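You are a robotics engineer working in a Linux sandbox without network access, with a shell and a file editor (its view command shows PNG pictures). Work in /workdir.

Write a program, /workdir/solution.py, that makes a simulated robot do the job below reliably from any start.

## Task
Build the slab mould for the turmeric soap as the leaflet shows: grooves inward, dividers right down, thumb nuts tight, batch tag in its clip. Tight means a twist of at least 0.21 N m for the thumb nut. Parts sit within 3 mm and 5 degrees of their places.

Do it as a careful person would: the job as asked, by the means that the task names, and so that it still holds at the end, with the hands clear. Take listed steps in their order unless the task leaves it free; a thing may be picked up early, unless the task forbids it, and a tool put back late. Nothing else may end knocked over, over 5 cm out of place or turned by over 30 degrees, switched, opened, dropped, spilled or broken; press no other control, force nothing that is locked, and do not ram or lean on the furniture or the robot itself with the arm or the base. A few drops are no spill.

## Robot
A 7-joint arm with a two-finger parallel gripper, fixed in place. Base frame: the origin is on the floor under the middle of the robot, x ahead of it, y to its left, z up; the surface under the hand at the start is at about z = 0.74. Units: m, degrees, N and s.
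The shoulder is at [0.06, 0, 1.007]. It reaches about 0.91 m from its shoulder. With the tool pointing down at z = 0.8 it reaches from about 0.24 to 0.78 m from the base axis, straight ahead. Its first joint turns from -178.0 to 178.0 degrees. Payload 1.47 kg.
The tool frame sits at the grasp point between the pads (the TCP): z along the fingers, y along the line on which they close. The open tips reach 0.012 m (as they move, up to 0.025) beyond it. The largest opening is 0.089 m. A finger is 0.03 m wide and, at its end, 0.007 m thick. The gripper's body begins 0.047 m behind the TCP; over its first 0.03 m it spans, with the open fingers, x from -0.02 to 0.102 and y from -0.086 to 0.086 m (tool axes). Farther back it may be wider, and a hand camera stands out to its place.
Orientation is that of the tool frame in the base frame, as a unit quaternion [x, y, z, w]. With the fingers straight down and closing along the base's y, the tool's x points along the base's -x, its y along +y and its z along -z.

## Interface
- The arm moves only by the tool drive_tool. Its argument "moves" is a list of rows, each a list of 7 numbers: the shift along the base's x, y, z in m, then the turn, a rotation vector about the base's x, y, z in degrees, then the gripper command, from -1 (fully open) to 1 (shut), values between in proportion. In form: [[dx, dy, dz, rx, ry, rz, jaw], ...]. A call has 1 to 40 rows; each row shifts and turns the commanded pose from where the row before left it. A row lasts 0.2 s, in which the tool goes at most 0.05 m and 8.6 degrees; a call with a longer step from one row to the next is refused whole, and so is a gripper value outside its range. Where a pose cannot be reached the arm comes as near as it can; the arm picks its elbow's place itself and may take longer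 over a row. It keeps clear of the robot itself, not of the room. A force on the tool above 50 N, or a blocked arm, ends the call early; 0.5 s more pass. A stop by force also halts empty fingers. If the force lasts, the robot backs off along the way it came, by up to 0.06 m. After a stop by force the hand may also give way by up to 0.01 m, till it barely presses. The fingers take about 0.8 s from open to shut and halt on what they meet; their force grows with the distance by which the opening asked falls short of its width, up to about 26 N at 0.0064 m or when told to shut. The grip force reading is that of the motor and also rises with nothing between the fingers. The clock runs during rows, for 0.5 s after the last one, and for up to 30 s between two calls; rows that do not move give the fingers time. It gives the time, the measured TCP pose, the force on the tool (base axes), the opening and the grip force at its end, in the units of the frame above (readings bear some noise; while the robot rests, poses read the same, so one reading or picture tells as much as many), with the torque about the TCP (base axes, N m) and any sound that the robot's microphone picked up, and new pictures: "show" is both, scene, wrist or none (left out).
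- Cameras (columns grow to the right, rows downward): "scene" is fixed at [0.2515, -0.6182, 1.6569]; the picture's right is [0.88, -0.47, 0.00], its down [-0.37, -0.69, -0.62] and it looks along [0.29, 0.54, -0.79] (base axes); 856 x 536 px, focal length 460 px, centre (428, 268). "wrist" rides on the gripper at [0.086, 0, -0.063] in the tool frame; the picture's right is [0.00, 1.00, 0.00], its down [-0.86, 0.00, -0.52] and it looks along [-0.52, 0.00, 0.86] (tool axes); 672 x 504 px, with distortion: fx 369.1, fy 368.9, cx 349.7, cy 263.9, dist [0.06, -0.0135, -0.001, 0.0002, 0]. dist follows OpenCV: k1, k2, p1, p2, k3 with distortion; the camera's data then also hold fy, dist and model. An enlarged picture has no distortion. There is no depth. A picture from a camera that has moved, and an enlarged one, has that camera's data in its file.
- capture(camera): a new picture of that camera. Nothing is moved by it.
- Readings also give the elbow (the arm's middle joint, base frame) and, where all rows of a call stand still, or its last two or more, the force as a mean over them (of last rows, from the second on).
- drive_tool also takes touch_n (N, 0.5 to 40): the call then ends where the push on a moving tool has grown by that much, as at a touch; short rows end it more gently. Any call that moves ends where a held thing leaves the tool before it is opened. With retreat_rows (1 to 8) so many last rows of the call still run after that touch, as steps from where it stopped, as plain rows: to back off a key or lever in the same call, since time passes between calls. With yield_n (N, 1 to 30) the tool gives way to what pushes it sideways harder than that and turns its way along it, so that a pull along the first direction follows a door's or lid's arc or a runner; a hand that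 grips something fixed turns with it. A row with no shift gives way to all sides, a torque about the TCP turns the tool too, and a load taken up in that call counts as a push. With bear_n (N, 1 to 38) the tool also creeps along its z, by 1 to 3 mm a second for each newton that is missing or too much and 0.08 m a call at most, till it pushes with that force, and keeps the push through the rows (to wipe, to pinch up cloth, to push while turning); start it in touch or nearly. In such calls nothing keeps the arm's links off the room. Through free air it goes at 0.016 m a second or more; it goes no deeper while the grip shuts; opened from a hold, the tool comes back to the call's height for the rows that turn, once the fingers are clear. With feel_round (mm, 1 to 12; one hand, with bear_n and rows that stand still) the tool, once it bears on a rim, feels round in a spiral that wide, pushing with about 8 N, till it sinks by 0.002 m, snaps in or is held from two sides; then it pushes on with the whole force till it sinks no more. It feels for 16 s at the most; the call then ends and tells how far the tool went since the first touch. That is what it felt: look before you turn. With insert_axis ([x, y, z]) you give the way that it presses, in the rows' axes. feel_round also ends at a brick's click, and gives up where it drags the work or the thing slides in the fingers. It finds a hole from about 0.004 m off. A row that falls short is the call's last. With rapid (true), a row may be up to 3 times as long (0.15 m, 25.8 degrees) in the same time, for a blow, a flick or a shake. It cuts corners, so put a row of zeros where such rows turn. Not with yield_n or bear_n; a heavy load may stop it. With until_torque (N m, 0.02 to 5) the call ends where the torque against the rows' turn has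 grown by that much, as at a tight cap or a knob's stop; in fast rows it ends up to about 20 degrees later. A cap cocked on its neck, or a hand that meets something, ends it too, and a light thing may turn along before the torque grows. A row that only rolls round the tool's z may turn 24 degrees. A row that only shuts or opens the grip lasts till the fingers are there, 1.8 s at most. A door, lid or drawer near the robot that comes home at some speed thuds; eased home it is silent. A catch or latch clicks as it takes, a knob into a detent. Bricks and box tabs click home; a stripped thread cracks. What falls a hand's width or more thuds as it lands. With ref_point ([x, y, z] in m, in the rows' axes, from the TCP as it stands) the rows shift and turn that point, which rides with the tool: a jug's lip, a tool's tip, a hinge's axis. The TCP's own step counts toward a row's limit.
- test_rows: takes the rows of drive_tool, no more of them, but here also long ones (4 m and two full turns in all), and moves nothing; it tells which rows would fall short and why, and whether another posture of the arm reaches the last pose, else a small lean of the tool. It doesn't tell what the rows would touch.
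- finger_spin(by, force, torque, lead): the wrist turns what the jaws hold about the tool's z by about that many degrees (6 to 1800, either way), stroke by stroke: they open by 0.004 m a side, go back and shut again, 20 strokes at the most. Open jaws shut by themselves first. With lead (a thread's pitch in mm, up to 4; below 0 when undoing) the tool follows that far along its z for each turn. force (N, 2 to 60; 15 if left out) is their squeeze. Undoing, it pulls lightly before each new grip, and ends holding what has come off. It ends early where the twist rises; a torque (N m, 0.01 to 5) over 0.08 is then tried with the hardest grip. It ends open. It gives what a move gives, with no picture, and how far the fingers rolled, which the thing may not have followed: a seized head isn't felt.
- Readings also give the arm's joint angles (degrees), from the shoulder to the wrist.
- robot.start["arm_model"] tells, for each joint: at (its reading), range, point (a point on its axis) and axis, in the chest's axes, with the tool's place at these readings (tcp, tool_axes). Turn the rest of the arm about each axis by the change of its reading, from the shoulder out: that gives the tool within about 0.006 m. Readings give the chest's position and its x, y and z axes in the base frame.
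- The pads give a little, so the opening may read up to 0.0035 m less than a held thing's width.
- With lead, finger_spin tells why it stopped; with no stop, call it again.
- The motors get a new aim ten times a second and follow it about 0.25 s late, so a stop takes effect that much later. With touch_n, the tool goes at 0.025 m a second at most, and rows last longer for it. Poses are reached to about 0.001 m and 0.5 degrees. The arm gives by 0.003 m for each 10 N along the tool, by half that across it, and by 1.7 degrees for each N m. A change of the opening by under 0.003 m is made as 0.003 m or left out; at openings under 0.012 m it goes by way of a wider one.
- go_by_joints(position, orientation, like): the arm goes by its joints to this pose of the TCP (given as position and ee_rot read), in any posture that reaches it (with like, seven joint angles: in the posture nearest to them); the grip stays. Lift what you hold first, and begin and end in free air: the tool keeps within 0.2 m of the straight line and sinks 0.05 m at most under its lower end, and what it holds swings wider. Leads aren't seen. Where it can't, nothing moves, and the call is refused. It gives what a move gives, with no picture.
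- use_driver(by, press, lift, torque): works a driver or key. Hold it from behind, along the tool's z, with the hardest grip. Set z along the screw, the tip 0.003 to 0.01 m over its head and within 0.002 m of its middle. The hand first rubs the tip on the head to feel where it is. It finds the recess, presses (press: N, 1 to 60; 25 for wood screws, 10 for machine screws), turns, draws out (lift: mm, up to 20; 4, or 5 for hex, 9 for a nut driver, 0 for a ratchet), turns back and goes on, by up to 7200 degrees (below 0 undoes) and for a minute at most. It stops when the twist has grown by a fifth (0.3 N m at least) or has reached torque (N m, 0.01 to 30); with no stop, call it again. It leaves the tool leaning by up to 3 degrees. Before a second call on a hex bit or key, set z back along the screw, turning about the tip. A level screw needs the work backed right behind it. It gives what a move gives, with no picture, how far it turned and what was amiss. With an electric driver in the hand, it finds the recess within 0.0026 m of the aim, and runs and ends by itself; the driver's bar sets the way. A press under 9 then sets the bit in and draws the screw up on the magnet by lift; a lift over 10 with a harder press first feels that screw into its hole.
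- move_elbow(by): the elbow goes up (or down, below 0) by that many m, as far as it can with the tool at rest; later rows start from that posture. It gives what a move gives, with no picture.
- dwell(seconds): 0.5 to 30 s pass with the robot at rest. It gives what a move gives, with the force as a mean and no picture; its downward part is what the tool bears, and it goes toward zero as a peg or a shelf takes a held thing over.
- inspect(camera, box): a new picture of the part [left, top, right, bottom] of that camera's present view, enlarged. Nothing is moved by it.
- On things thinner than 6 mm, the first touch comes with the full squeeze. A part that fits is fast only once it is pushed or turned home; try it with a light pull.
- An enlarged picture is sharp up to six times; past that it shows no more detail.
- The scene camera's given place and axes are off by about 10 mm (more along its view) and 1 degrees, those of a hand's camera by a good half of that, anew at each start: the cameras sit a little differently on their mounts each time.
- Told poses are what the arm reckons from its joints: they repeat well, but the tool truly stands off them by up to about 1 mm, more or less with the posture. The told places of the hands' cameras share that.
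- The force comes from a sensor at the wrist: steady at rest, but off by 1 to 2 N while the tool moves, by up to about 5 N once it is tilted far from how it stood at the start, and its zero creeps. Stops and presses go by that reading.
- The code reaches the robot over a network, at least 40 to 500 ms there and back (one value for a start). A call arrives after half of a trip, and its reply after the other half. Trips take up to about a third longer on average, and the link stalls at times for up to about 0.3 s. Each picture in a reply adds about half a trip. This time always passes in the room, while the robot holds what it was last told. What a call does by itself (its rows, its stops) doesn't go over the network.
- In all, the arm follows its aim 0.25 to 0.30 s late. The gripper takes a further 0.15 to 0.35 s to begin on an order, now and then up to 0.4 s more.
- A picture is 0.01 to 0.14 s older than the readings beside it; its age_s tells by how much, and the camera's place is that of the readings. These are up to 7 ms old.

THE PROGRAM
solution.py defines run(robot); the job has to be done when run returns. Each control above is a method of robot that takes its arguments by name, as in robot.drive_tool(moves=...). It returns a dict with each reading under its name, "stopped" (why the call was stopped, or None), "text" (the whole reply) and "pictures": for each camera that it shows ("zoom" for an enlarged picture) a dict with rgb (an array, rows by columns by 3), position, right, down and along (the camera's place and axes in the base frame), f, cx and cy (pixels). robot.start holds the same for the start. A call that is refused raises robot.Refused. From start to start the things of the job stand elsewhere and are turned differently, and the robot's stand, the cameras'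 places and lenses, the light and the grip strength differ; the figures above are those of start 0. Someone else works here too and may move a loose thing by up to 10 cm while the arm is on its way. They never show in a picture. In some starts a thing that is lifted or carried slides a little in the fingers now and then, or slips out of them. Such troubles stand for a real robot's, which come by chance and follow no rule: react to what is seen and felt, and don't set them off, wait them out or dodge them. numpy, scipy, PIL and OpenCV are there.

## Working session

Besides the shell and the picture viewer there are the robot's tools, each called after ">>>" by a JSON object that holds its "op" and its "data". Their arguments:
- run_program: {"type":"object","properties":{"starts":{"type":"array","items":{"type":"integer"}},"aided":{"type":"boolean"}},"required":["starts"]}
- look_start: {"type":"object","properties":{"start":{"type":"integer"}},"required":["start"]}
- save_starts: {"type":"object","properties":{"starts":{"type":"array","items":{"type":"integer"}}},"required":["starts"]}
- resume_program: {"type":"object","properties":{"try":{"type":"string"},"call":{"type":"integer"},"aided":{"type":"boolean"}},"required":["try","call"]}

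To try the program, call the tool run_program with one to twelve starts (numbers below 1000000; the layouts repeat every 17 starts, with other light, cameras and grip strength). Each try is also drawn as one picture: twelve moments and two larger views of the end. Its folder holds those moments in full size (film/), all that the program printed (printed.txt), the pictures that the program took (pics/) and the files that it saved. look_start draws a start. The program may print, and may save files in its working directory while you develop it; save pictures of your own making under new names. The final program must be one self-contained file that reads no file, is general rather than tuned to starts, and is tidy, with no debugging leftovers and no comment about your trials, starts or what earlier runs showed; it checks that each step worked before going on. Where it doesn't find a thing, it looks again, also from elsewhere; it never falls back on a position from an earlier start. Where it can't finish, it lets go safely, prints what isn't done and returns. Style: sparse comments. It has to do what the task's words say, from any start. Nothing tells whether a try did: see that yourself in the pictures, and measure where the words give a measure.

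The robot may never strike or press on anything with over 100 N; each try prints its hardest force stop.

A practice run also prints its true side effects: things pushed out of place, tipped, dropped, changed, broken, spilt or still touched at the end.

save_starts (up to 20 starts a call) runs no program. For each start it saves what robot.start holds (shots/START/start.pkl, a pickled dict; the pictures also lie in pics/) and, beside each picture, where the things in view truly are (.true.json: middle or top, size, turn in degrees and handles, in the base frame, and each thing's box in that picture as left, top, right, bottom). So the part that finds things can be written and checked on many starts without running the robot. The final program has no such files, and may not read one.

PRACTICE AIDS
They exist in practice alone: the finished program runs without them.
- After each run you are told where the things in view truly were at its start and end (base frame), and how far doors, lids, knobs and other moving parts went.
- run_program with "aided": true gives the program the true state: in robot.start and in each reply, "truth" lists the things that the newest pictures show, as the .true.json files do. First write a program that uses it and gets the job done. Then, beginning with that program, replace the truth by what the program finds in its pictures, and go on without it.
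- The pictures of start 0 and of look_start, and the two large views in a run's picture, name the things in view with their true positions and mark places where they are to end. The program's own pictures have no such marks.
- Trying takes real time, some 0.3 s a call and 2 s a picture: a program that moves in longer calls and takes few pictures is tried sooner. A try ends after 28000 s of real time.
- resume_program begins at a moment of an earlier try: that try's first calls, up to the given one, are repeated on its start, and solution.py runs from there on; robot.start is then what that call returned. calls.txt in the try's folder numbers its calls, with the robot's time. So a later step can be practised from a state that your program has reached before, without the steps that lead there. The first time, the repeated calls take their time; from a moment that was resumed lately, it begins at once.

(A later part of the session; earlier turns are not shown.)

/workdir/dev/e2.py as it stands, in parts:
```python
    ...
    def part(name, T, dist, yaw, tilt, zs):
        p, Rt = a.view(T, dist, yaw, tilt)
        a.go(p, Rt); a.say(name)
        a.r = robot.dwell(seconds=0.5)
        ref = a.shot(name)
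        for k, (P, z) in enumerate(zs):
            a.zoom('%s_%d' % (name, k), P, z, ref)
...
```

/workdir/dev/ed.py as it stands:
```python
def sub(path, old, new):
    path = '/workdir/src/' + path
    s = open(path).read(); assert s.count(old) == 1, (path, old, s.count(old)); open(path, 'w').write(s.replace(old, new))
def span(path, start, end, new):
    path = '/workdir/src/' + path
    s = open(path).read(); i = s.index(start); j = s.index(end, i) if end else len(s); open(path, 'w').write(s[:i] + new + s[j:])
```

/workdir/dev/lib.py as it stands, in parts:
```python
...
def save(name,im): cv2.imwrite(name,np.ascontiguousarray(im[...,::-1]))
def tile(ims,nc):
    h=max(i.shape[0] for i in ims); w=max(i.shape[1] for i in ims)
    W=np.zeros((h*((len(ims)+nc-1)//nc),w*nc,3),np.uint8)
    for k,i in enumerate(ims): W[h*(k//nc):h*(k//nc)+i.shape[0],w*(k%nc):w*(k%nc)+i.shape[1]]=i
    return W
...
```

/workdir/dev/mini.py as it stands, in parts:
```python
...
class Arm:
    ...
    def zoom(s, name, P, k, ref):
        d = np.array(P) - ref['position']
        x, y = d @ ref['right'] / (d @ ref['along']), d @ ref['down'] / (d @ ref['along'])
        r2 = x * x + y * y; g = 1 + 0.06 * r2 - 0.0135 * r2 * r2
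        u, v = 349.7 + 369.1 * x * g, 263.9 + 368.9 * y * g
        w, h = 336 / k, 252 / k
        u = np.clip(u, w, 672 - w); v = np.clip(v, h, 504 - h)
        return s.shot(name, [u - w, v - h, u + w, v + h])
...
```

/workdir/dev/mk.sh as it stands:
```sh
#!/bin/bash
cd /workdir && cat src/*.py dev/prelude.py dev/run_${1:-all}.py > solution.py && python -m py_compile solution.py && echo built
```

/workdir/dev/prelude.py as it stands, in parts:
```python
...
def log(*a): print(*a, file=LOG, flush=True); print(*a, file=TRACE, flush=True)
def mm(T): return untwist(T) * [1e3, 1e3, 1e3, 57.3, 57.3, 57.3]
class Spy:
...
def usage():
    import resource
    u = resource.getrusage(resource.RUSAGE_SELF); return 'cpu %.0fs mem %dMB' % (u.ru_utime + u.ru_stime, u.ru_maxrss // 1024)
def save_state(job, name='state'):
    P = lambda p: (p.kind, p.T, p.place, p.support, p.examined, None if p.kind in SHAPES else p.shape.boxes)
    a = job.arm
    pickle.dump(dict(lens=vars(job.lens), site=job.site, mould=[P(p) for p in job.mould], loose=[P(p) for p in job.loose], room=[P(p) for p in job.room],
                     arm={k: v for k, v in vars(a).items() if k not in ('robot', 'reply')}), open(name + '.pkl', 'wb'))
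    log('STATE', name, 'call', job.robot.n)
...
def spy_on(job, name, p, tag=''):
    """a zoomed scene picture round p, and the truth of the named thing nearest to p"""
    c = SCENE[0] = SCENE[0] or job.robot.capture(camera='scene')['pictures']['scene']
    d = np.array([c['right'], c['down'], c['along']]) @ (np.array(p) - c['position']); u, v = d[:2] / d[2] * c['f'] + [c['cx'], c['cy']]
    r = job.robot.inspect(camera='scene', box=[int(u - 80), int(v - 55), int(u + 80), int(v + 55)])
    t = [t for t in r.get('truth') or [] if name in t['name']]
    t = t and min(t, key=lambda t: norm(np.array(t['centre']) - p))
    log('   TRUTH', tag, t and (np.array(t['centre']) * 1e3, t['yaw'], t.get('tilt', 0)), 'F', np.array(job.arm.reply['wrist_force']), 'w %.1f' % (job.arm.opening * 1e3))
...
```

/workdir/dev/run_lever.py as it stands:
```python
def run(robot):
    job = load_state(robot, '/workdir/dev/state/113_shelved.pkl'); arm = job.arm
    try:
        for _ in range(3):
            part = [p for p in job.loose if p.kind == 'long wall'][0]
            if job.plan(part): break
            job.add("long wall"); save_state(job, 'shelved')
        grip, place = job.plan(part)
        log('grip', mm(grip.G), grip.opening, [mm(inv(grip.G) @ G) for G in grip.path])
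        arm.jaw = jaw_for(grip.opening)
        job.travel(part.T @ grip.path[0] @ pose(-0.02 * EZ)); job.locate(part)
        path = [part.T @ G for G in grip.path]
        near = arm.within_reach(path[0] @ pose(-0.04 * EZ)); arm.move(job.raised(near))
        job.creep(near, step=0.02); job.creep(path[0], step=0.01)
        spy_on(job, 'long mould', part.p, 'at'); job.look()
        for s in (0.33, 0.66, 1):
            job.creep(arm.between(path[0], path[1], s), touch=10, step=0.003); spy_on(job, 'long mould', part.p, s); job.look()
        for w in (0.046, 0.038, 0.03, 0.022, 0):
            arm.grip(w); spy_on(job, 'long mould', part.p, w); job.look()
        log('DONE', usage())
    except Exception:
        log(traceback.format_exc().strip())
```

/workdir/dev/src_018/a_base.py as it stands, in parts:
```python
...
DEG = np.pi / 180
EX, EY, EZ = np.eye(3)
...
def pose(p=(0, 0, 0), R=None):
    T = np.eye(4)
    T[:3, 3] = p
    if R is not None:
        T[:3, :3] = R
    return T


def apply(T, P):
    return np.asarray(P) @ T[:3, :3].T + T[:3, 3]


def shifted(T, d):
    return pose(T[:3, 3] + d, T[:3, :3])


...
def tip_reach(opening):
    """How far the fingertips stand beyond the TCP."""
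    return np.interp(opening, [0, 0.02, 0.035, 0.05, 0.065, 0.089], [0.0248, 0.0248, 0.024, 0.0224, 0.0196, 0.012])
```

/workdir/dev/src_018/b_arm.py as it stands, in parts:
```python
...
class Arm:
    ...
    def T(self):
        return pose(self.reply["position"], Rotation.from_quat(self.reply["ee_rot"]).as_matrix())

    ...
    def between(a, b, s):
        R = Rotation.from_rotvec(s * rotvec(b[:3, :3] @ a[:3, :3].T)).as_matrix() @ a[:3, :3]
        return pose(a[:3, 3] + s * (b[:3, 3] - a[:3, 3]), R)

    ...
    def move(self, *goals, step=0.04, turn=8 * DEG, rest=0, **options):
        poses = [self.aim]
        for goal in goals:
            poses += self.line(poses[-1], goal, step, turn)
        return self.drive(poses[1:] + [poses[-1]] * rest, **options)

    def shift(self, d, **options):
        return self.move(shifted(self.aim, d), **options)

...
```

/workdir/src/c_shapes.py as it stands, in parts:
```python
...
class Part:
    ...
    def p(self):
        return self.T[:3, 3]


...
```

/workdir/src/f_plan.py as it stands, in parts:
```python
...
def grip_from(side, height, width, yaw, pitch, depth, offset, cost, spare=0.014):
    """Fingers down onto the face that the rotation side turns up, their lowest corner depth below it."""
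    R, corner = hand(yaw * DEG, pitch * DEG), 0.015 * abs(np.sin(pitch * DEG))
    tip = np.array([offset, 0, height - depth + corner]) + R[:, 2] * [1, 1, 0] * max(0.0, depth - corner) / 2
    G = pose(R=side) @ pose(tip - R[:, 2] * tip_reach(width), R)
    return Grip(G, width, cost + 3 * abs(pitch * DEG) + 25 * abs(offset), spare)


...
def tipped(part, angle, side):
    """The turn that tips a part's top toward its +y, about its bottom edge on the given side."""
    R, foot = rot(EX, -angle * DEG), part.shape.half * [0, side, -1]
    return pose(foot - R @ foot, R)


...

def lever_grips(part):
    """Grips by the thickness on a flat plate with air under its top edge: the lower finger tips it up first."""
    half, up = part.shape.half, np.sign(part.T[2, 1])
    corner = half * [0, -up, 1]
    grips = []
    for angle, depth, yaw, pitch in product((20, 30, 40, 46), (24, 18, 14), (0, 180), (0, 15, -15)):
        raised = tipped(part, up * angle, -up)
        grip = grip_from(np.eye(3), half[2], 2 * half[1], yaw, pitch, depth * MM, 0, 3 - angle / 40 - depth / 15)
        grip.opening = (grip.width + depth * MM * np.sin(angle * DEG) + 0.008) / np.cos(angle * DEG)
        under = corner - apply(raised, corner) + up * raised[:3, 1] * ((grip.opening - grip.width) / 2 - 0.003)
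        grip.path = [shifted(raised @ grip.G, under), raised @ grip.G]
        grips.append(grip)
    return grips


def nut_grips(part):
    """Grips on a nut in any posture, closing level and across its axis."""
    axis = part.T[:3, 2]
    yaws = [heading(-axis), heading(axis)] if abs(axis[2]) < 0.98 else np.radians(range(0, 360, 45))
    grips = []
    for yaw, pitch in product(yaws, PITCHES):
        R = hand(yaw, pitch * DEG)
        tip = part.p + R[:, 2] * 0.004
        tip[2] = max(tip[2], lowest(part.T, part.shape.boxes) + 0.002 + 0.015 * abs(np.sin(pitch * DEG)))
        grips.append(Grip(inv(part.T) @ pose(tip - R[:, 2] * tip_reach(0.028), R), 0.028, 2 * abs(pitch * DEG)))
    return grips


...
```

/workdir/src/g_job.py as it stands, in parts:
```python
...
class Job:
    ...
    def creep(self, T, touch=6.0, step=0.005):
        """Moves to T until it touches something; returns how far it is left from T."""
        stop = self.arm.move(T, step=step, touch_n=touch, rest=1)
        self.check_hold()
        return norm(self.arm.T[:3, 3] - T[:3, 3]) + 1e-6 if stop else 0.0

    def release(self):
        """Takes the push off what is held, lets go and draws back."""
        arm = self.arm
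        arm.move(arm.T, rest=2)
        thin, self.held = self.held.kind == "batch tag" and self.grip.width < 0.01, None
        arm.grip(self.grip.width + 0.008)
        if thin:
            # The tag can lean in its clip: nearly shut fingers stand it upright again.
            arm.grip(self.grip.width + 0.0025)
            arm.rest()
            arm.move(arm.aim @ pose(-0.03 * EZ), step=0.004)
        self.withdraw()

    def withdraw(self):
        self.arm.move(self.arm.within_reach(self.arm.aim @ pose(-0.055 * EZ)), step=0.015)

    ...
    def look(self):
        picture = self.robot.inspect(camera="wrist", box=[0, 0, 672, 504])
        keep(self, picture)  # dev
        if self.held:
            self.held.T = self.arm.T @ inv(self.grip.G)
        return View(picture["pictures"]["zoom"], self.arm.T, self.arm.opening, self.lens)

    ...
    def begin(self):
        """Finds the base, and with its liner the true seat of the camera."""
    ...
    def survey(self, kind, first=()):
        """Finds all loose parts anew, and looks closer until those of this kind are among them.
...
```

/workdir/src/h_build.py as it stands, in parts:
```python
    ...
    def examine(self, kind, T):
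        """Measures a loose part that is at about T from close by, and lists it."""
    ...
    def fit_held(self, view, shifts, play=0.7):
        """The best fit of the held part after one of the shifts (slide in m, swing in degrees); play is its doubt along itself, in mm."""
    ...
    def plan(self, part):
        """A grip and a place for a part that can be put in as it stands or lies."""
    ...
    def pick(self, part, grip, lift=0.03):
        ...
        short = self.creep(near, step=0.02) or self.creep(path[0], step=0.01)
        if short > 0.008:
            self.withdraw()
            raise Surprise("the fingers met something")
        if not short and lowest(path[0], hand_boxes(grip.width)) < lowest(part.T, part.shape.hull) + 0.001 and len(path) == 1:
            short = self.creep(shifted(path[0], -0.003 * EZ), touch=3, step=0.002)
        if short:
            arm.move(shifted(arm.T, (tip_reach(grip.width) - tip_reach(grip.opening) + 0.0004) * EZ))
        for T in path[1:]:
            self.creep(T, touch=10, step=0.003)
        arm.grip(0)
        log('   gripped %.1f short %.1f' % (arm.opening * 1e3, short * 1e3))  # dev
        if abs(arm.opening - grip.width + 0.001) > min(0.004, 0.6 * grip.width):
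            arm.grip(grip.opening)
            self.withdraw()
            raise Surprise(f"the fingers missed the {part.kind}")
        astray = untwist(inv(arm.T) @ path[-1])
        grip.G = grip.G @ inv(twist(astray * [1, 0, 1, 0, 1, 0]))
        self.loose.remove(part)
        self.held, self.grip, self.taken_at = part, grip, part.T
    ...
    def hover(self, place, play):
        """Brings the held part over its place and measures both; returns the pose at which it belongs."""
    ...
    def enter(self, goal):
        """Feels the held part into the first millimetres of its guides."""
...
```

View /tmp/m.png

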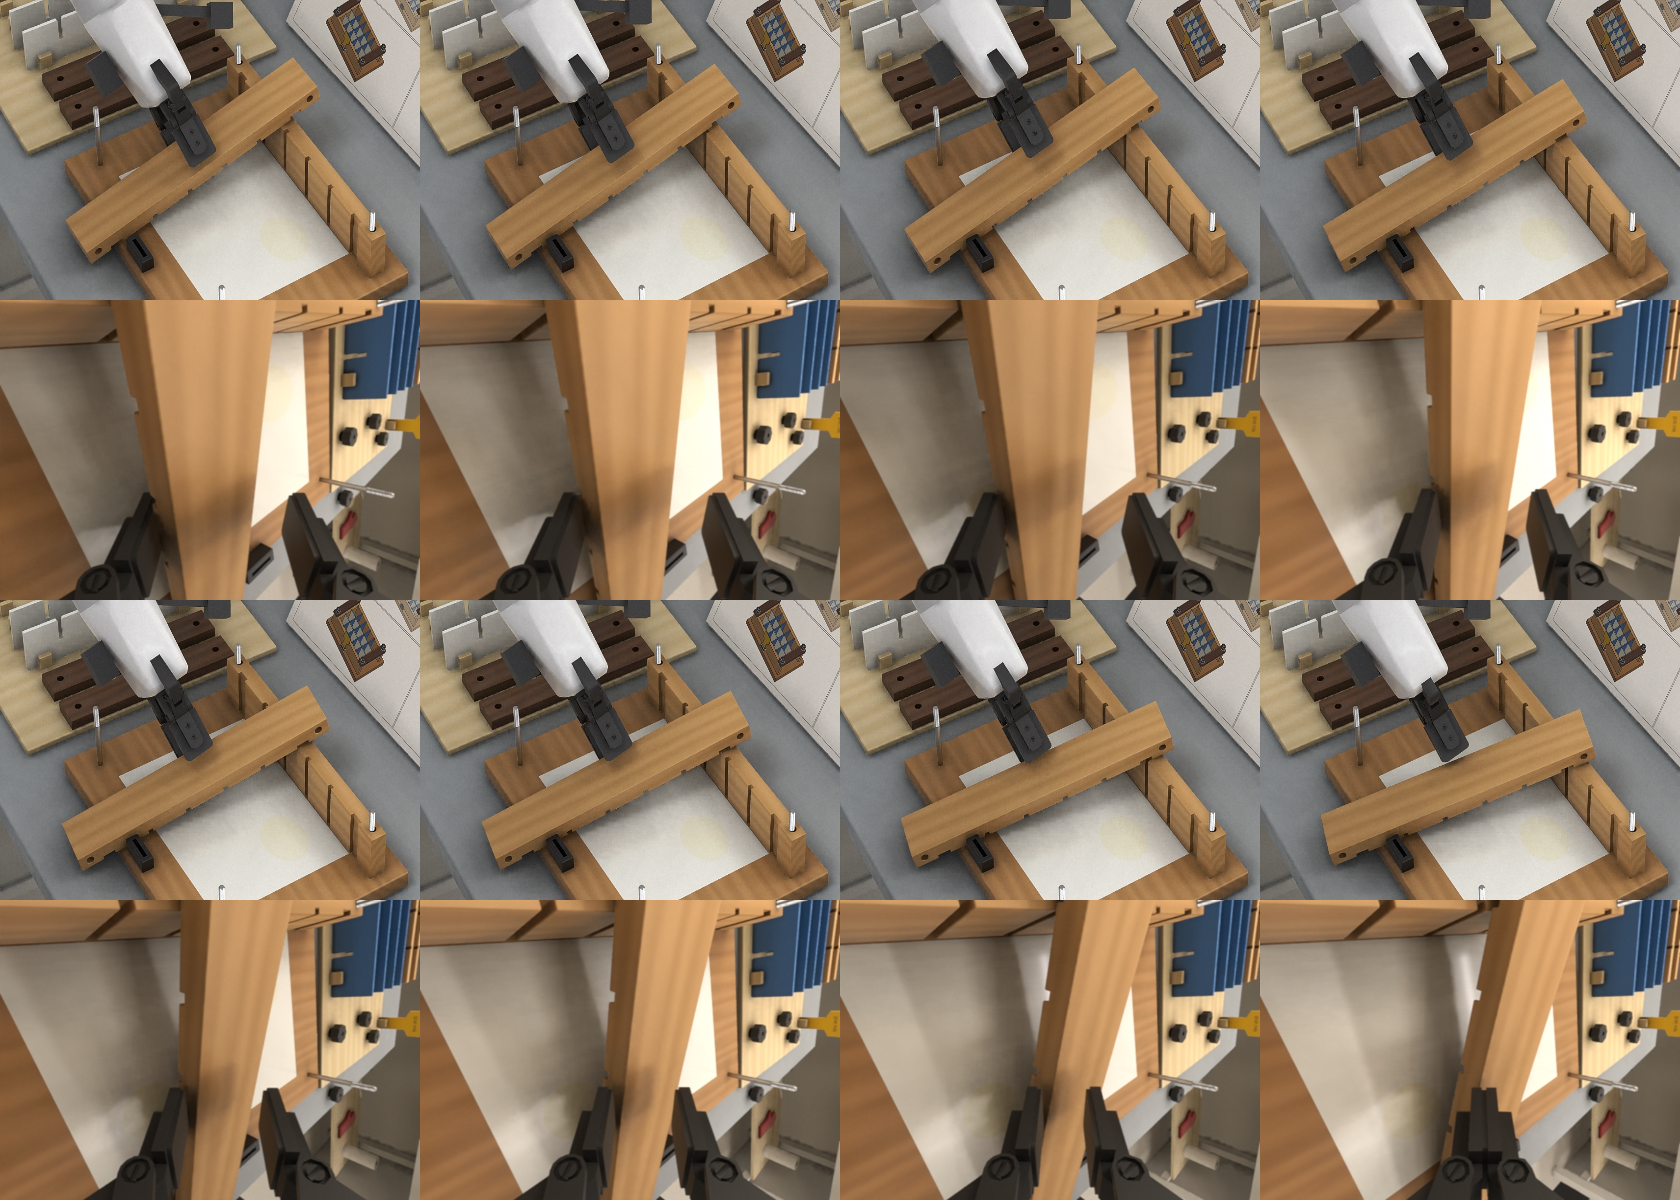

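```bash
cd /workdir && cat > /tmp/e.py <<'E'
import sys; sys.path.insert(0,'/workdir/dev')
from ed import *
span('f_plan.py','def lever_grips','def nut_grips','''def lever_grips(part):
    """Grips by the thickness on a flat plate with air under its top edge: the slanting fingers pinch it and tip it up."""
    half, up = part.shape.half, np.sign(part.T[2, 1])
    corner = half * [0, -up, 1]
    grips = []
    for angle, depth, yaw, pitch in product((20, 30, 40, 46), (0.022, 0.018, 0.014), (0, 180), (0, 15, -15)):
        sin, cos, lead = np.sin(angle * DEG), np.cos(angle * DEG), 0.015 * abs(np.sin(pitch * DEG))
        raised = tipped(part, up * (90 - angle), -up)
        raised = tipped(part, up * angle, -up)
        grip = grip_from(np.eye(3), half[2], 2 * half[1], yaw, pitch, depth, 0, angle / 20 - depth * 60 + 1)
        pinch = (grip.width + depth * sin) / cos
        grip.opening = pinch + 0.008
        back = tip_reach(grip.width) - tip_reach(pinch)
        under = corner - apply(raised, corner) + up * raised[:3, 1] * ((pinch - grip.width) / 2 - 0.001)
        grip.path = [shifted(raised @ grip.G, under) @ pose(back * EZ), raised @ grip.G]
        if (depth + grip.width * sin) / cos < 0.045:
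            grips.append(grip)
    return grips


'''.replace('''        raised = tipped(part, up * (90 - angle), -up)
''','').replace(', lead = np.sin(angle * DEG), np.cos(angle * DEG), 0.015 * abs(np.sin(pitch * DEG))',' = np.sin(angle * DEG), np.cos(angle * DEG)'))
E
python /tmp/e.py; python - <<'E'
s=open('/workdir/dev/run_lever.py').read()
i=s.index("        for s in (0.33"); j=s.index("        log('DONE'")
s=s[:i]+'''        arm.grip(0); spy_on(job, 'long mould', part.p, 'shut'); job.look()
        for s in (0.25, 0.5, 0.75, 1):
            arm.move(arm.between(path[0], path[1], s), step=0.002, rest=2); spy_on(job, 'long mould', part.p, s); job.look()
        arm.shift(0.03 * EZ, step=0.005); spy_on(job, 'long mould', part.p, 'up'); job.held, job.grip = part, grip; job.loose.remove(part)
        job.fit_held(job.look(), [None, (0, 0), (0.006, 0), (-0.006, 0)], 4)
'''+s[j:]
open('/workdir/dev/run_lever.py','w').write(s)
E
dev/mk.sh lever; cat > dev/stages.py <<'E'
import cv2,glob,sys
from lib import *
n=int(sys.argv[2]); fs=sorted(glob.glob('runs/%s/pics/*zoom.png'%sys.argv[1]))[-2*n:]
ims=[cv2.resize(cv2.imread(f)[...,::-1],(300,214)) for f in fs]
save('/tmp/m.png',tile(ims[0::2]+ims[1::2],n))
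E
```

```text
built
```

>>> {"op": "resume_program", "data": {"try": "020_start113", "call": 148, "aided": true}}

```text
start 113: the program ran to its end; ended at 297 s after 26 calls; force stops 0; side effects: slab side0 is still touched; picture: runs/022_start113/film.png
truly, at the start (base frame, m): mould base middle [0.583, 0.11, 0.786], turned -88.0 degrees; short mould wall middle [0.661, -0.284, 0.773], turned -1.0 degrees; long divider middle [0.592, 0.459, 0.773], turned 0.0 degrees; clamp bar middle [0.593, 0.377, 0.754], turned -90.0 degrees; long mould wall middle [0.616, 0.617, 0.749], turned 1.0 degrees; long mould wall middle [0.592, 0.503, 0.773], turned -180.0 degrees; long divider middle [0.592, 0.421, 0.773], turned 0.0 degrees; clamp bar middle [0.593, 0.329, 0.754], turned -90.0 degrees; short mould wall middle [0.66, -0.33, 0.773], turned -1.0 degrees; cross divider middle [0.665, -0.117, 0.773], turned -1.0 degrees; cross divider middle [0.664, -0.158, 0.773], turned -1.0 degrees; cross divider middle [0.663, -0.199, 0.773], turned -1.0 degrees; batch tag middle [0.495, -0.326, 0.789], turned -1.0 degrees; cross divider middle [0.662, -0.24, 0.773], turned -1.0 degrees; thumb nut middle [0.53, -0.114, 0.756], turned -91.0 degrees; thumb nut middle [0.416, -0.132, 0.748], turned -158.0 degrees
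truly, at the end (base frame, m): mould base middle [0.583, 0.11, 0.786], turned -88.0 degrees; short mould wall middle [0.661, -0.284, 0.773], turned -1.0 degrees; long divider middle [0.593, 0.459, 0.773], turned 0.0 degrees; clamp bar middle [0.593, 0.377, 0.754], turned -90.0 degrees; long mould wall middle [0.564, 0.159, 0.843], turned 2.0 degrees; long mould wall middle [0.672, 0.112, 0.785], turned 92.0 degrees; long divider middle [0.593, 0.421, 0.773], turned 0.0 degrees; clamp bar middle [0.593, 0.329, 0.754], turned -90.0 degrees; short mould wall middle [0.66, -0.33, 0.773], turned -1.0 degrees; cross divider middle [0.665, -0.117, 0.773], turned -1.0 degrees; cross divider middle [0.664, -0.158, 0.773], turned -1.0 degrees; cross divider middle [0.663, -0.199, 0.773], turned -1.0 degrees; batch tag middle [0.495, -0.326, 0.789], turned -1.0 degrees; cross divider middle [0.662, -0.24, 0.773], turned -1.0 degrees; thumb nut middle [0.53, -0.114, 0.756], turned -91.0 degrees; thumb nut middle [0.416, -0.132, 0.748], turned -158.0 degrees
```

```bash
cd /workdir && grep -v "^   \[" runs/022_start113/trace.txt | cut -c1-170; python dev/stages.py 022_start113 6
```

```text
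grip [  0.    0.   31.8 180.    0.    0. ] 0.04660112456917206 [array([ 0. ,  8.6, 14.3, 40. ,  0. ,  0. ]), array([ 0. , 34.4, 19.1, 40. ,  0. ,  0. ])]
@1 276s travel<run [563.6 197.6 891.1] tilt [ 10.4 -43.4] yaw -104.3 F [ 0.6 -1.7  2.1] M [39.  7.  0.] w 46.4  
   locate 0.94 205 [ 0.6  0.  -0.3 -0.  -0.  -0. ]
@3 277s run<<module> [559.9 212.3 905.1] tilt [ 10.4 -43.3] yaw -104.1 F [ 0.3 -1.4  1.7] M [34.  5. -1.] w 46.8  
@4 281s creep<run [560.  212.3 828.7] tilt [ 10.4 -43.3] yaw -104.1 F [ 0.7 -1.3  2.4] M [41. 12. -5.] w 46.8  
@5 284s creep<run [567.2 181.8 803.8] tilt [ 10.4 -43.3] yaw -104.1 F [ 0.4 -1.4  2.4] M [42.  9.  0.] w 46.4  
   TRUTH at (array([569., 166., 795.]), 2.0, 90) F [ 0.4 -1.4  2.4] w 46.4
@9 286s grip<run<<module> [566.5 183.9 809.5] tilt [ 10.5 -44. ] yaw -105.2 F [-3.4 -1.3 10.4] M [ -8.  16. -24.] w 31.2  
   TRUTH shut (array([568., 164., 799.]), 2.0, 82) F [-4.  -1.  13.1] w 31.2
@12 288s run<<module> [565.4 183.4 815. ] tilt [ 10.7 -43.6] yaw -104.7 F [-2.6 -0.3 11.2] M [  1.  18. -12.] w 26.9  
   TRUTH 0.25 (array([568., 162., 802.]), 2.0, 74) F [-2.1 -0.2 11.2] w 26.9
@15 290s run<<module> [564.2 179.1 821.2] tilt [ 10.9 -43.9] yaw -105.2 F [-2.4 -2.2  9.9] M [-11.  12. -15.] w 21.5  
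   TRUTH 0.5 (array([567., 158., 806.]), 2.0, 62) F [-3.2 -2.9 11.1] w 21.5
@18 292s run<<module> [563.4 178.1 825.1] tilt [ 10.9 -43.3] yaw -104.5 F [ 0.4 -2.6  5.7] M [25.  8. -6.] w 17.9  
   TRUTH 0.75 (array([567., 160., 809.]), 2.0, 52) F [ 0.  -2.5  6.1] w 17.9
@21 294s run<<module> [561.2 177.4 829.4] tilt [ 10.8 -43.1] yaw -104.2 F [ 0.7 -1.3  0.6] M [43. 12. -4.] w 17.9  
   TRUTH 1 (array([564., 159., 813.]), 2.0, 51) F [ 0.7 -1.3  0.6] w 17.9
@24 296s shift<run [561.  177.1 859.3] tilt [ 10.8 -43.1] yaw -104.2 F [ 0.8 -1.2  0.2] M [39. 12. -6.] w 17.9  
   TRUTH up (array([564., 159., 843.]), 2.0, 51) F [ 0.8 -1.2  0.2] w 17.9
   in hand [73.2 77.1 64.6 75.7] 0.83 [ 3.5 -0.3  4.6 -0.  -1.1 -0.2]
DONE cpu 1s mem 96MB
```

View /tmp/m.png

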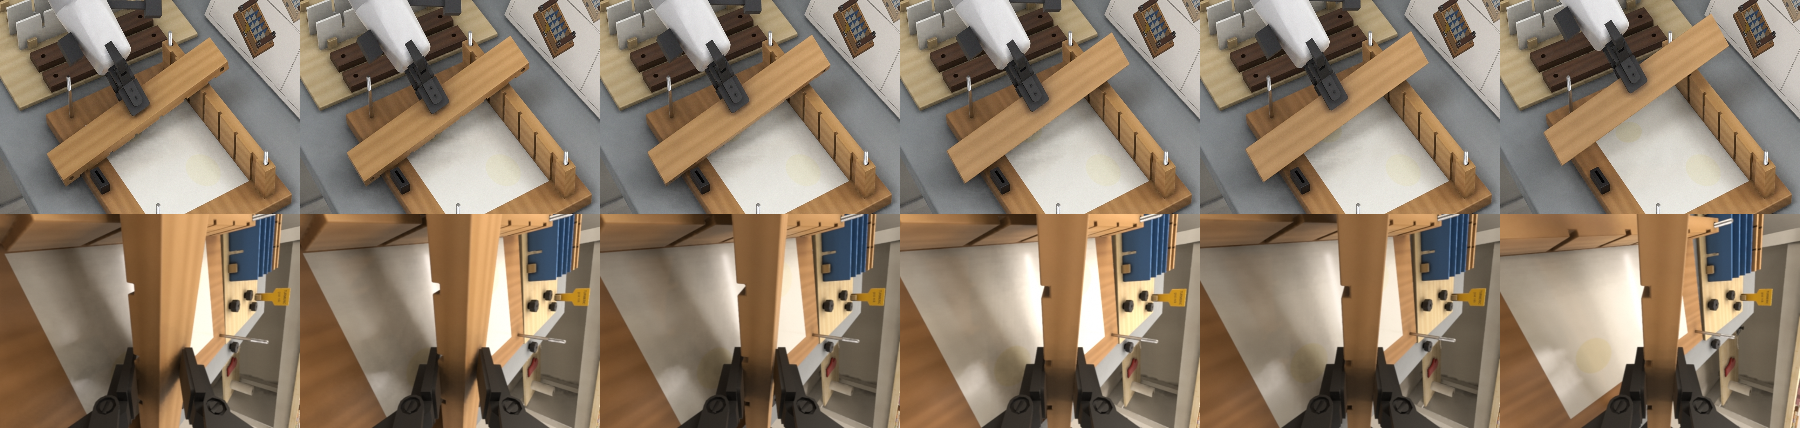

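```bash
cd /workdir && for d in runs/01[1-9]*; do f=$d/log.txt; [ -f $f ] || f=$d/printed.txt; n=$(grep -c -i "DROPPED\|held thing left" $f); [ $n -gt 0 ] && { echo "$d $n"; grep -i -B200 -m1 "DROPPED\|held thing left" $f | grep -c gripped; grep -i "DROPPED\|held thing left" $f | cut -c1-110 | head -3; }; done; grep -h "in hand" runs/01[78]*/log.txt | awk -F'[][]' '{split($4,a," "); if (a[3]<-3||a[3]>3) print $4}' | wc -l;  for d in runs/01[78]*; do echo $d $(grep  "in hand\|^# " $d/log.txt | awk -F'[][]' '/^#/{k++; next} {split($4,a," "); if (a[3]<-3||a[3]>3) printf "%d:%s ", k, a[3]}'); done
```

```text
runs/012_start47 1
9
DROPPED cross divider hand [ 556.5 -153.   824.3] [([0.496, 0.092, 0.785], 3.0, 0), ([0.493, 0.135, 0.785], 3.
runs/015_start8 2
3
      stop: stopped in row 3: the held thing left the tool; the commanded pose is now the measured one
   DROPPED [ 638.7 -436.3  900.9]
runs/017_start13 2
3
      stop: stopped in row 5: the held thing left the tool; the commanded pose is now the measured one
   DROPPED [ 542.1 -154.6  903.7]
runs/018_start105 2
1
      stop: stopped in row 4: the held thing left the tool; the commanded pose is now the measured one
   DROPPED [696.1 128.2 870.4]
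runs/018_start112 2
4
      stop: stopped in row 5: the held thing left the tool; the commanded pose is now the measured one
   DROPPED [ 553.9 -276.6  904.4]
runs/019_start118 2
2
      stop: stopped in row 5: the held thing left the tool; the commanded pose is now the measured one
   DROPPED [547.2 513.  903.3]
24
runs/017_start1 8:3.3 10:-4. 10:4.7 10:-5.1
runs/017_start13 9:-5.8 11:-21.3 13:-3.9 18:-3.8
runs/017_start4 3:-4.9 9:-3.7
runs/017_start8 7:-5.4 9:-6.1 10:-9.8
runs/018_start102
runs/018_start104 16:-12.9 16:-17.6 17:-8.5 17:-8.1
runs/018_start105
runs/018_start107 5:4.1 5:-3.1 5:-3.5 20:4.
runs/018_start109
runs/018_start111 8:-4.7
runs/018_start112 1:-20.5 3:-9.
runs/018_start113
runs/018_start114
runs/018_start116
runs/018_start118
runs/018_start8
```

```bash
cd /workdir && cat > /tmp/e.py <<'E'
import sys; sys.path.insert(0,'/workdir/dev')
from ed import *
sub('h_build.py','''        for T in path[1:]:
            self.creep(T, touch=10, step=0.003)
        arm.grip(0)
''','''        arm.grip(0)
        for T in path[1:]:
            arm.move(T, step=0.002, rest=3)
''')
span('g_job.py','    def release(self):','    def withdraw','''    def release(self):
        """Takes the push off what is held, lets go and draws back."""
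        arm = self.arm
        arm.move(arm.T, rest=2)
        self.held = None
        arm.grip(self.grip.width + 0.008)
        self.withdraw()

''')
E
python /tmp/e.py; cat > dev/run_tag.py <<'E'
def run(robot):
    job = Job(Spy(robot)); arm = job.arm
    try:
        job.survey("batch tag", job.begin()); save_state(job, 'surveyed')
        for k, variant in enumerate('ABCABC'):
            part = [p for p in job.loose if p.kind == 'batch tag'][0]
            grip, place = job.plan(part)
            log('# variant', variant, mm(grip.G))
            job.pick(part, grip)
            goal = job.hover(place, 0.7)
            log('enter', job.enter(goal))
            job.creep(shifted(arm.aim, ((goal @ grip.G)[2, 3] - 0.012 - arm.aim[2, 3]) * EZ), touch={'A': 8, 'B': 3, 'C': 3}[variant], step=0.005 if variant == 'A' else 0.001)
            log('   at', mm(inv(goal) @ arm.T @ inv(grip.G)), 'aim', mm(inv(goal) @ arm.aim @ inv(grip.G)))
            arm.shift((arm.T[2, 3] - arm.aim[2, 3] + (0.0008 if variant == 'C' else 0)) * EZ, rest=3)
            log('   at', mm(inv(goal) @ arm.T @ inv(grip.G)))
            spy_on(job, 'tag', goal[:3, 3], 'held')
            job.held = None
            arm.grip(0.011); spy_on(job, 'tag', goal[:3, 3], 'open')
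            job.withdraw(); spy_on(job, 'tag', goal[:3, 3], 'gone')
            job.examine('batch tag', goal)
            job.loose[-1].T = goal
        log('DONE', usage())
    except Exception:
        log(traceback.format_exc().strip())
E
dev/mk.sh tag
```

```text
built
```

>>> {"op": "run_program", "data": {"starts": [102,116], "aided": true}}

```text
start 102: the program ran to its end; ended at 429 s after 267 calls; force stops 0; side effects: none; picture: runs/023_start102/film.png
truly, at the start (base frame, m): mould base middle [0.553, 0.003, 0.786], turned -89.0 degrees; short mould wall middle [0.647, -0.406, 0.773], turned -6.0 degrees; long divider middle [0.585, 0.344, 0.773], turned 0.0 degrees; clamp bar middle [0.585, 0.262, 0.754], turned -90.0 degrees; long mould wall middle [0.591, 0.536, 0.765], turned -17.0 degrees; long mould wall middle [0.585, 0.388, 0.773], turned 180.0 degrees; long divider middle [0.585, 0.306, 0.773], turned 0.0 degrees; clamp bar middle [0.585, 0.214, 0.754], turned -90.0 degrees; short mould wall middle [0.642, -0.452, 0.773], turned -6.0 degrees; cross divider middle [0.663, -0.24, 0.773], turned -6.0 degrees; cross divider middle [0.659, -0.281, 0.773], turned -6.0 degrees; cross divider middle [0.655, -0.322, 0.773], turned -6.0 degrees; batch tag middle [0.478, -0.436, 0.789], turned -6.0 degrees; cross divider middle [0.651, -0.362, 0.773], turned -6.0 degrees; thumb nut middle [0.528, -0.214, 0.756], turned -118.0 degrees; thumb nut middle [0.444, -0.253, 0.756], turned -143.0 degrees
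truly, at the end (base frame, m): mould base middle [0.553, 0.003, 0.786], turned -89.0 degrees; short mould wall middle [0.647, -0.406, 0.773], turned -5.0 degrees; long divider middle [0.585, 0.344, 0.773], turned 0.0 degrees; clamp bar middle [0.585, 0.262, 0.754], turned -90.0 degrees; long mould wall middle [0.591, 0.536, 0.765], turned -17.0 degrees; long mould wall middle [0.585, 0.388, 0.773], turned 180.0 degrees; long divider middle [0.585, 0.306, 0.773], turned 0.0 degrees; clamp bar middle [0.585, 0.214, 0.754], turned -90.0 degrees; short mould wall middle [0.642, -0.452, 0.773], turned -5.0 degrees; cross divider middle [0.663, -0.24, 0.773], turned -5.0 degrees; cross divider middle [0.659, -0.281, 0.773], turned -5.0 degrees; cross divider middle [0.655, -0.322, 0.773], turned -5.0 degrees; batch tag middle [0.444, 0.0, 0.801], turned -89.0 degrees; cross divider middle [0.651, -0.362, 0.773], turned -5.0 degrees; thumb nut middle [0.528, -0.214, 0.756], turned -118.0 degrees; thumb nut middle [0.444, -0.253, 0.756], turned -143.0 degrees

start 116: the program ran to its end; ended at 514 s after 290 calls; force stops 0; side effects: none; picture: runs/023_start116/film.png
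truly, at the start (base frame, m): mould base middle [0.582, 0.154, 0.786], turned -89.0 degrees; short mould wall middle [0.656, -0.232, 0.773], turned 3.0 degrees; long divider middle [0.592, 0.52, 0.773], turned 0.0 degrees; clamp bar middle [0.592, 0.438, 0.754], turned -90.0 degrees; long mould wall middle [0.592, 0.614, 0.773], turned 180.0 degrees; long mould wall middle [0.592, 0.564, 0.773], turned 180.0 degrees; long divider middle [0.592, 0.482, 0.773], turned 0.0 degrees; clamp bar middle [0.592, 0.39, 0.754], turned -90.0 degrees; short mould wall middle [0.659, -0.278, 0.773], turned 3.0 degrees; cross divider middle [0.648, -0.065, 0.773], turned 3.0 degrees; cross divider middle [0.65, -0.106, 0.773], turned 3.0 degrees; cross divider middle [0.652, -0.147, 0.773], turned 3.0 degrees; batch tag middle [0.494, -0.286, 0.789], turned 3.0 degrees; cross divider middle [0.654, -0.188, 0.773], turned 3.0 degrees; thumb nut middle [0.464, -0.056, 0.756], turned -91.0 degrees; thumb nut middle [0.411, -0.1, 0.748], turned 44.0 degrees
truly, at the end (base frame, m): mould base middle [0.582, 0.154, 0.786], turned -89.0 degrees; short mould wall middle [0.656, -0.232, 0.773], turned 3.0 degrees; long divider middle [0.592, 0.52, 0.773], turned 0.0 degrees; clamp bar middle [0.592, 0.438, 0.754], turned -90.0 degrees; long mould wall middle [0.592, 0.614, 0.773], turned 180.0 degrees; long mould wall middle [0.592, 0.564, 0.773], turned 180.0 degrees; long divider middle [0.592, 0.482, 0.773], turned 0.0 degrees; clamp bar middle [0.592, 0.39, 0.754], turned -90.0 degrees; short mould wall middle [0.659, -0.278, 0.773], turned 3.0 degrees; cross divider middle [0.648, -0.065, 0.773], turned 3.0 degrees; cross divider middle [0.65, -0.106, 0.773], turned 3.0 degrees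; cross divider middle [0.652, -0.147, 0.773], turned 3.0 degrees; batch tag middle [0.473, 0.153, 0.801], turned 91.0 degrees; cross divider middle [0.654, -0.188, 0.773], turned 3.0 degrees; thumb nut middle [0.464, -0.056, 0.756], turned -91.0 degrees; thumb nut middle [0.411, -0.1, 0.748], turned 44.0 degrees
```

```bash
cd /workdir && for s in 102 116; do grep "variant\|   at\|TRUTH\|examined\|Trace\|Error\|enter" runs/023_start$s/log.txt | sed 's/array//g' | cut -c1-130; done; grep -A200 "variant A" runs/023_start102/trace.txt | grep "^@" | sed -n 8,24p | cut -c1-170
```

```text
# variant A [  0.    0.   37.8 180.    0.    0. ]
enter True
   at [-0.2  0.5  0.1  0.1  0.3  0. ] aim [-0.   0.1  0.3  0.  -0.1 -0. ]
   at [-0.3  0.3  0.1  0.1  0.3  0. ]
   TRUTH held (([444.,   1., 801.]), -89.0, 0) F [0.3 0.2 0.1] w 2.8
   TRUTH open (([444.,   1., 801.]), -89.0, 0) F [0.4 0.3 0.1] w 12.0
   TRUTH gone (([444.,   1., 801.]), -89.0, 0) F [ 0.  -0.2  0.3] w 12.0
   examined 0.94 [-0.4  0.1 -0.  -0.2  0.2  0.1] [ -0.3  -0.3 100. ]
# variant B [  0.    0.   37.8 180.    0.    0. ]
enter True
   at [ 0.6  0.2  1.9 -0.3  0.1  0.1] aim [0.5 0.1 1.8 0.  0.  0. ]
   at [ 0.6  0.3  1.9 -0.3  0.1  0.1]
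   TRUTH held (([443.,   1., 801.]), -89.0, 1) F [ 0.   0.3 -0.3] w 2.8
   TRUTH open (([444.,   0., 801.]), -89.0, 0) F [ 0.   0.  -0.3] w 12.0
   TRUTH gone (([444.,   0., 801.]), -89.0, 0) F [0.3 0.3 0. ] w 12.0
   examined 0.93 [ 0.2  0.3 -0.4 -0.2 -0.1  0.1] [  0.1  -0.3 100. ]
# variant C [  0.    0.   37.8 180.    0.    0. ]
enter True
   at [ 0.2  0.4  0.1 -0.2 -0.3 -0. ] aim [-0.1 -0.1  0.1 -0.  -0.  -0. ]
   at [ 0.1  0.7  1.3 -0.2 -0.3 -0. ]
   TRUTH held (([444.,   0., 802.]), -89.0, 0) F [ 0.2  0.5 -0.2] w 2.8
   TRUTH open (([443.,   0., 801.]), -89.0, 0) F [ 0.2  0.5 -0.1] w 12.0
   TRUTH gone (([443.,   0., 801.]), -89.0, 0) F [0.8 0.1 0.3] w 12.0
   examined 0.93 [ 0.1  0.  -0.2 -0.2  0.   0.2] [ -0.   -0.4 100. ]
# variant A [  0.    0.   37.8 180.    0.    0. ]
enter True
   at [-0.1 -0.4 -0.2  0.  -0.   0. ] aim [-0.  -0.1 -0.2 -0.  -0.  -0. ]
   at [-0.1 -0.2 -0.2  0.  -0.   0. ]
   TRUTH held (([443.,   1., 801.]), -89.0, 0) F [0.3 0.5 0.1] w 2.8
   TRUTH open (([443.,   1., 801.]), -89.0, 0) F [0.4 0.5 0.1] w 12.0
   TRUTH gone (([443.,   1., 801.]), -89.0, 0) F [ 0.2  0.  -0.5] w 12.0
   examined 0.93 [-0.6 -0.4 -0.5 -0.2  0.3  0.1] [ -0.5  -0.4 100. ]
# variant B [  0.    0.   37.8 180.    0.    0. ]
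enter True
   at [ 0.4  0.8  0.1 -0.  -0.2 -0. ] aim [ 0.   0.   0.1  0.  -0.1 -0. ]
   at [ 0.4  0.8  0.1 -0.  -0.2 -0. ]
   TRUTH held (([444.,   1., 801.]), -89.0, 0) F [-0.2  0.8  0.1] w 2.8
   TRUTH open (([444.,   1., 801.]), -89.0, 0) F [ 0.1  0.5 -0.1] w 12.0
   TRUTH gone (([444.,   1., 801.]), -89.0, 0) F [0.7 0.3 0.3] w 12.0
   examined 0.87 [ 0.1  0.4  0.3 -0.1 -0.1  0.4] [  0.2  -0.2 100. ]
# variant C [  0.    0.   37.8 180.    0.    0. ]
enter True
   at [-0.3  0.7 -0.2 -0.  -0.1  0.3] aim [-0.2  0.2 -0.3  0.  -0.1  0. ]
   at [-0.2  0.5  0.9 -0.  -0.1  0.3]
   TRUTH held (([444.,   0., 802.]), -88.0, 0) F [0.4 0.3 0.2] w 2.8
   TRUTH open (([444.,   0., 801.]), -89.0, 1) F [0.4 0.3 0.4] w 12.0
   TRUTH gone (([444.,   0., 801.]), -89.0, 1) F [0.5 0.2 0.3] w 12.0
   examined 0.92 [ 0.4  1.  -0.3 -1.1 -0.2  0.1] [  0.4  -1.9 100. ]
# variant A [  0.    0.   37.8 180.    0.    0. ]
enter True
   at [ 0.4 -0.2  0.2 -0.1 -0.2  0.2] aim [ 0.2 -0.2  0.3  0.  -0.1 -0. ]
   at [ 0.3 -0.1  0.2 -0.1 -0.2  0.2]
   TRUTH held (([472., 153., 801.]), 91.0, 0) F [0.1 0.  0.1] w 2.6
   TRUTH open (([472., 153., 801.]), 91.0, 0) F [0.  0.1 0.2] w 11.9
   TRUTH gone (([472., 153., 801.]), 91.0, 0) F [ 0.   0.2 -0.3] w 11.9
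   examined 0.94 [ 0.1  0.4 -0.2  0.  -0.7  0.1] [  1.2   0.1 100. ]
# variant B [  0.    0.   37.8 180.    0.    0. ]
enter True
   at [-0.1  0.3  0.6  0.2  0.   0. ] aim [ 0.3  0.2  0.6  0.  -0.1  0. ]
   at [-0.1  0.   0.6  0.1 -0.   0. ]
   TRUTH held (([472., 153., 801.]), 91.0, 1) F [ 0.2 -0.4  0.3] w 2.6
   TRUTH open (([472., 154., 801.]), 91.0, 0) F [0.1 0.  0. ] w 11.9
   TRUTH gone (([472., 154., 801.]), 91.0, 0) F [ 0.   0.2 -0.3] w 11.9
   examined 0.93 [ 0.4  0.5 -0.3 -0.  -0.7  0. ] [  1.2   0.  100. ]
# variant C [  0.    0.   37.8 180.    0.    0. ]
enter True
   at [ 0.1 -0.7  0.5 -0.2 -0.   0.1] aim [-0.2 -0.1  0.4 -0.  -0.  -0. ]
   at [-0.2 -0.7  1.5 -0.2 -0.   0.1]
   TRUTH held (([472., 153., 802.]), 91.0, 0) F [ 0.4  0.3 -0.1] w 2.6
   TRUTH open (([471., 153., 801.]), 91.0, 1) F [ 0.4  0.5 -0.2] w 11.9
   TRUTH gone (([471., 153., 801.]), 91.0, 1) F [ 0.1  0.4 -0.2] w 11.9
   examined 0.93 [-0.6  1.  -0.7 -1.1 -0.4 -0.1] [  0.7  -1.8 100. ]
# variant A [  0.    0.   37.8 180.    0.    0. ]
enter True
   at [-0.2 -1.5  0.1 -0.   0.   0.2] aim [-0.  -0.4  0.3 -0.  -0.  -0. ]
   at [-0.  -0.3  0.  -0.   0.   0.2]
   TRUTH held (([472., 153., 801.]), 91.0, 0) F [0.2 0.4 0. ] w 2.6
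   TRUTH open (([474., 153., 801.]), 91.0, 3) F [ 0.1  0.4 -0.2] w 11.9
   TRUTH gone (([474., 153., 801.]), 91.0, 3) F [ 0.   0.6 -0.2] w 11.9
   examined 0.94 [-0.1 -2.5 -0.5  3.4 -0.6 -0.1] [ 1.1  6.  99.8]
# variant B [  0.    0.   37.8 180.    0.    0. ]
enter True
   at [ 0.4 -0.7 -0.   0.1  0.1  0. ] aim [ 0.4 -0.3 -0.1 -0.  -0.  -0. ]
   at [ 0.4 -0.8 -0.   0.1  0.1  0. ]
   TRUTH held (([472., 153., 801.]), 91.0, 0) F [-0.1  0.5 -0.1] w 2.6
   TRUTH open (([471., 153., 801.]), 91.0, 0) F [ 0.   0.4 -0.2] w 11.9
   TRUTH gone (([471., 153., 801.]), 91.0, 0) F [ 0.   0.4 -0.3] w 11.9
   examined 0.93 [ 0.2  0.6 -0.9  0.  -0.7  0.1] [  1.3   0.1 100. ]
# variant C [  0.    0.   37.8 180.    0.    0. ]
enter True
   at [ 0.1 -0.8  0.5 -0.3  0.2 -0. ] aim [ 0.1 -0.1  0.4 -0.   0.  -0. ]
   at [ 0.2 -0.6  1.3 -0.3  0.2 -0. ]
   TRUTH held (([472., 153., 802.]), 91.0, 0) F [-0.5  0.6 -0.1] w 2.6
   TRUTH open (([473., 153., 801.]), 91.0, 0) F [-0.1  0.6  0. ] w 11.9
   TRUTH gone (([473., 153., 801.]), 91.0, 0) F [-0.2  0.5 -0.2] w 11.9
   examined 0.91 [-0.3 -0.4 -0.5 -0.  -0.8  0. ] [  1.4   0.1 100. ]
@73 132s creep<hover [443.1  -0.6 868.1] tilt [ 0.1 -0.1] yaw -178.6 F [0.1 0.4 0.1] M [-7.  1.  1.] w 2.8  
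@74 134s rest<hover<run [443.3  -0.7 868.3] tilt [ 0.1 -0.1] yaw -178.6 F [0.2 0.4 0.1] M [-7.  3.  1.] w 2.8  
@76 136s lower<enter [443.7   0.6 862.3] tilt [ 0.1 -0.1] yaw -178.6 F [0.4 0.2 0.2] M [-4.  5.  1.] w 2.8  
@77 138s lower<enter [443.1   0.  855.7] tilt [ 0.1 -0.1] yaw -178.6 F [ 0.1  0.4 -0.1] M [-6.  2.  1.] w 2.8  
@78 140s lower<enter [443.4  -0.2 845. ] tilt [0.1 0.4] yaw -178.6 F [ 0.4  0.2 -0.2] M [-5.  5.  1.] w 2.8  
@80 142s creep<run [443.8  -0.2 837.3] tilt [0.1 0.4] yaw -178.6 F [0.5 0.2 0.3] M [-4.  5.  2.] w 2.8 stopped in row 4: the force on the tool changed by as much a 
@81 143s shift<run [443.6  -0.1 837.3] tilt [0.1 0.4] yaw -178.6 F [0.3 0.2 0.2] M [-4.  6.  1.] w 2.8  
@84 145s grip<run<<module> [443.6  -0.1 837.3] tilt [0.1 0.4] yaw -178.6 F [0.4 0.2 0.1] M [-4.  7.  1.] w 12.0  
@86 146s withdraw<run [442.9   0.1 892.5] tilt [0.1 0.4] yaw -178.6 F [ 0.  -0.2  0.3] M [2. 0. 0.] w 12.0  
@88 152s travel<peer [391.   14.3 938.4] tilt [20.3  5.3] yaw -35.3 F [0.1 0.  0.1] M [0. 2. 1.] w 5.9  
@89 153s rest<peer<study [391.   14.3 938.3] tilt [20.3  5.2] yaw -35.4 F [ 0.1 -0.1  0.1] M [1. 2. 1.] w 5.9  
@91 158s travel<peer [390.7 -15.9 937.9] tilt [20.4 -4.9] yaw -142.6 F [0.1 0.1 0.2] M [1. 2. 0.] w 5.9  
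@92 159s rest<peer<study [390.7 -15.8 937.9] tilt [20.5 -4.7] yaw -142.5 F [-0.1 -0.   0.2] M [0. 0. 1.] w 5.9  
@94 162s travel<peer [409.7  -0.7 934. ] tilt [17.7  0.1] yaw -88.9 F [0.3 0.1 0.1] M [0. 3. 0.] w 5.9  
@95 163s rest<peer<study [409.6  -0.8 934.1] tilt [17.7  0. ] yaw -89.0 F [ 0.2 -0.   0.1] M [0. 2. 0.] w 5.9  
@97 168s travel<pick [441.8  -0.6 888.5] tilt [-0.2  0.1] yaw -178.7 F [0.3 0.1 0.2] M [-2.  3.  0.] w 17.9  
@98 169s elbow_up<travel<pick<run [443.7   0.2 889.6] tilt [0.2 0. ] yaw -178.6 F [0.2 0.2 0.3] M [-3.  3.  1.] w 17.9  
```

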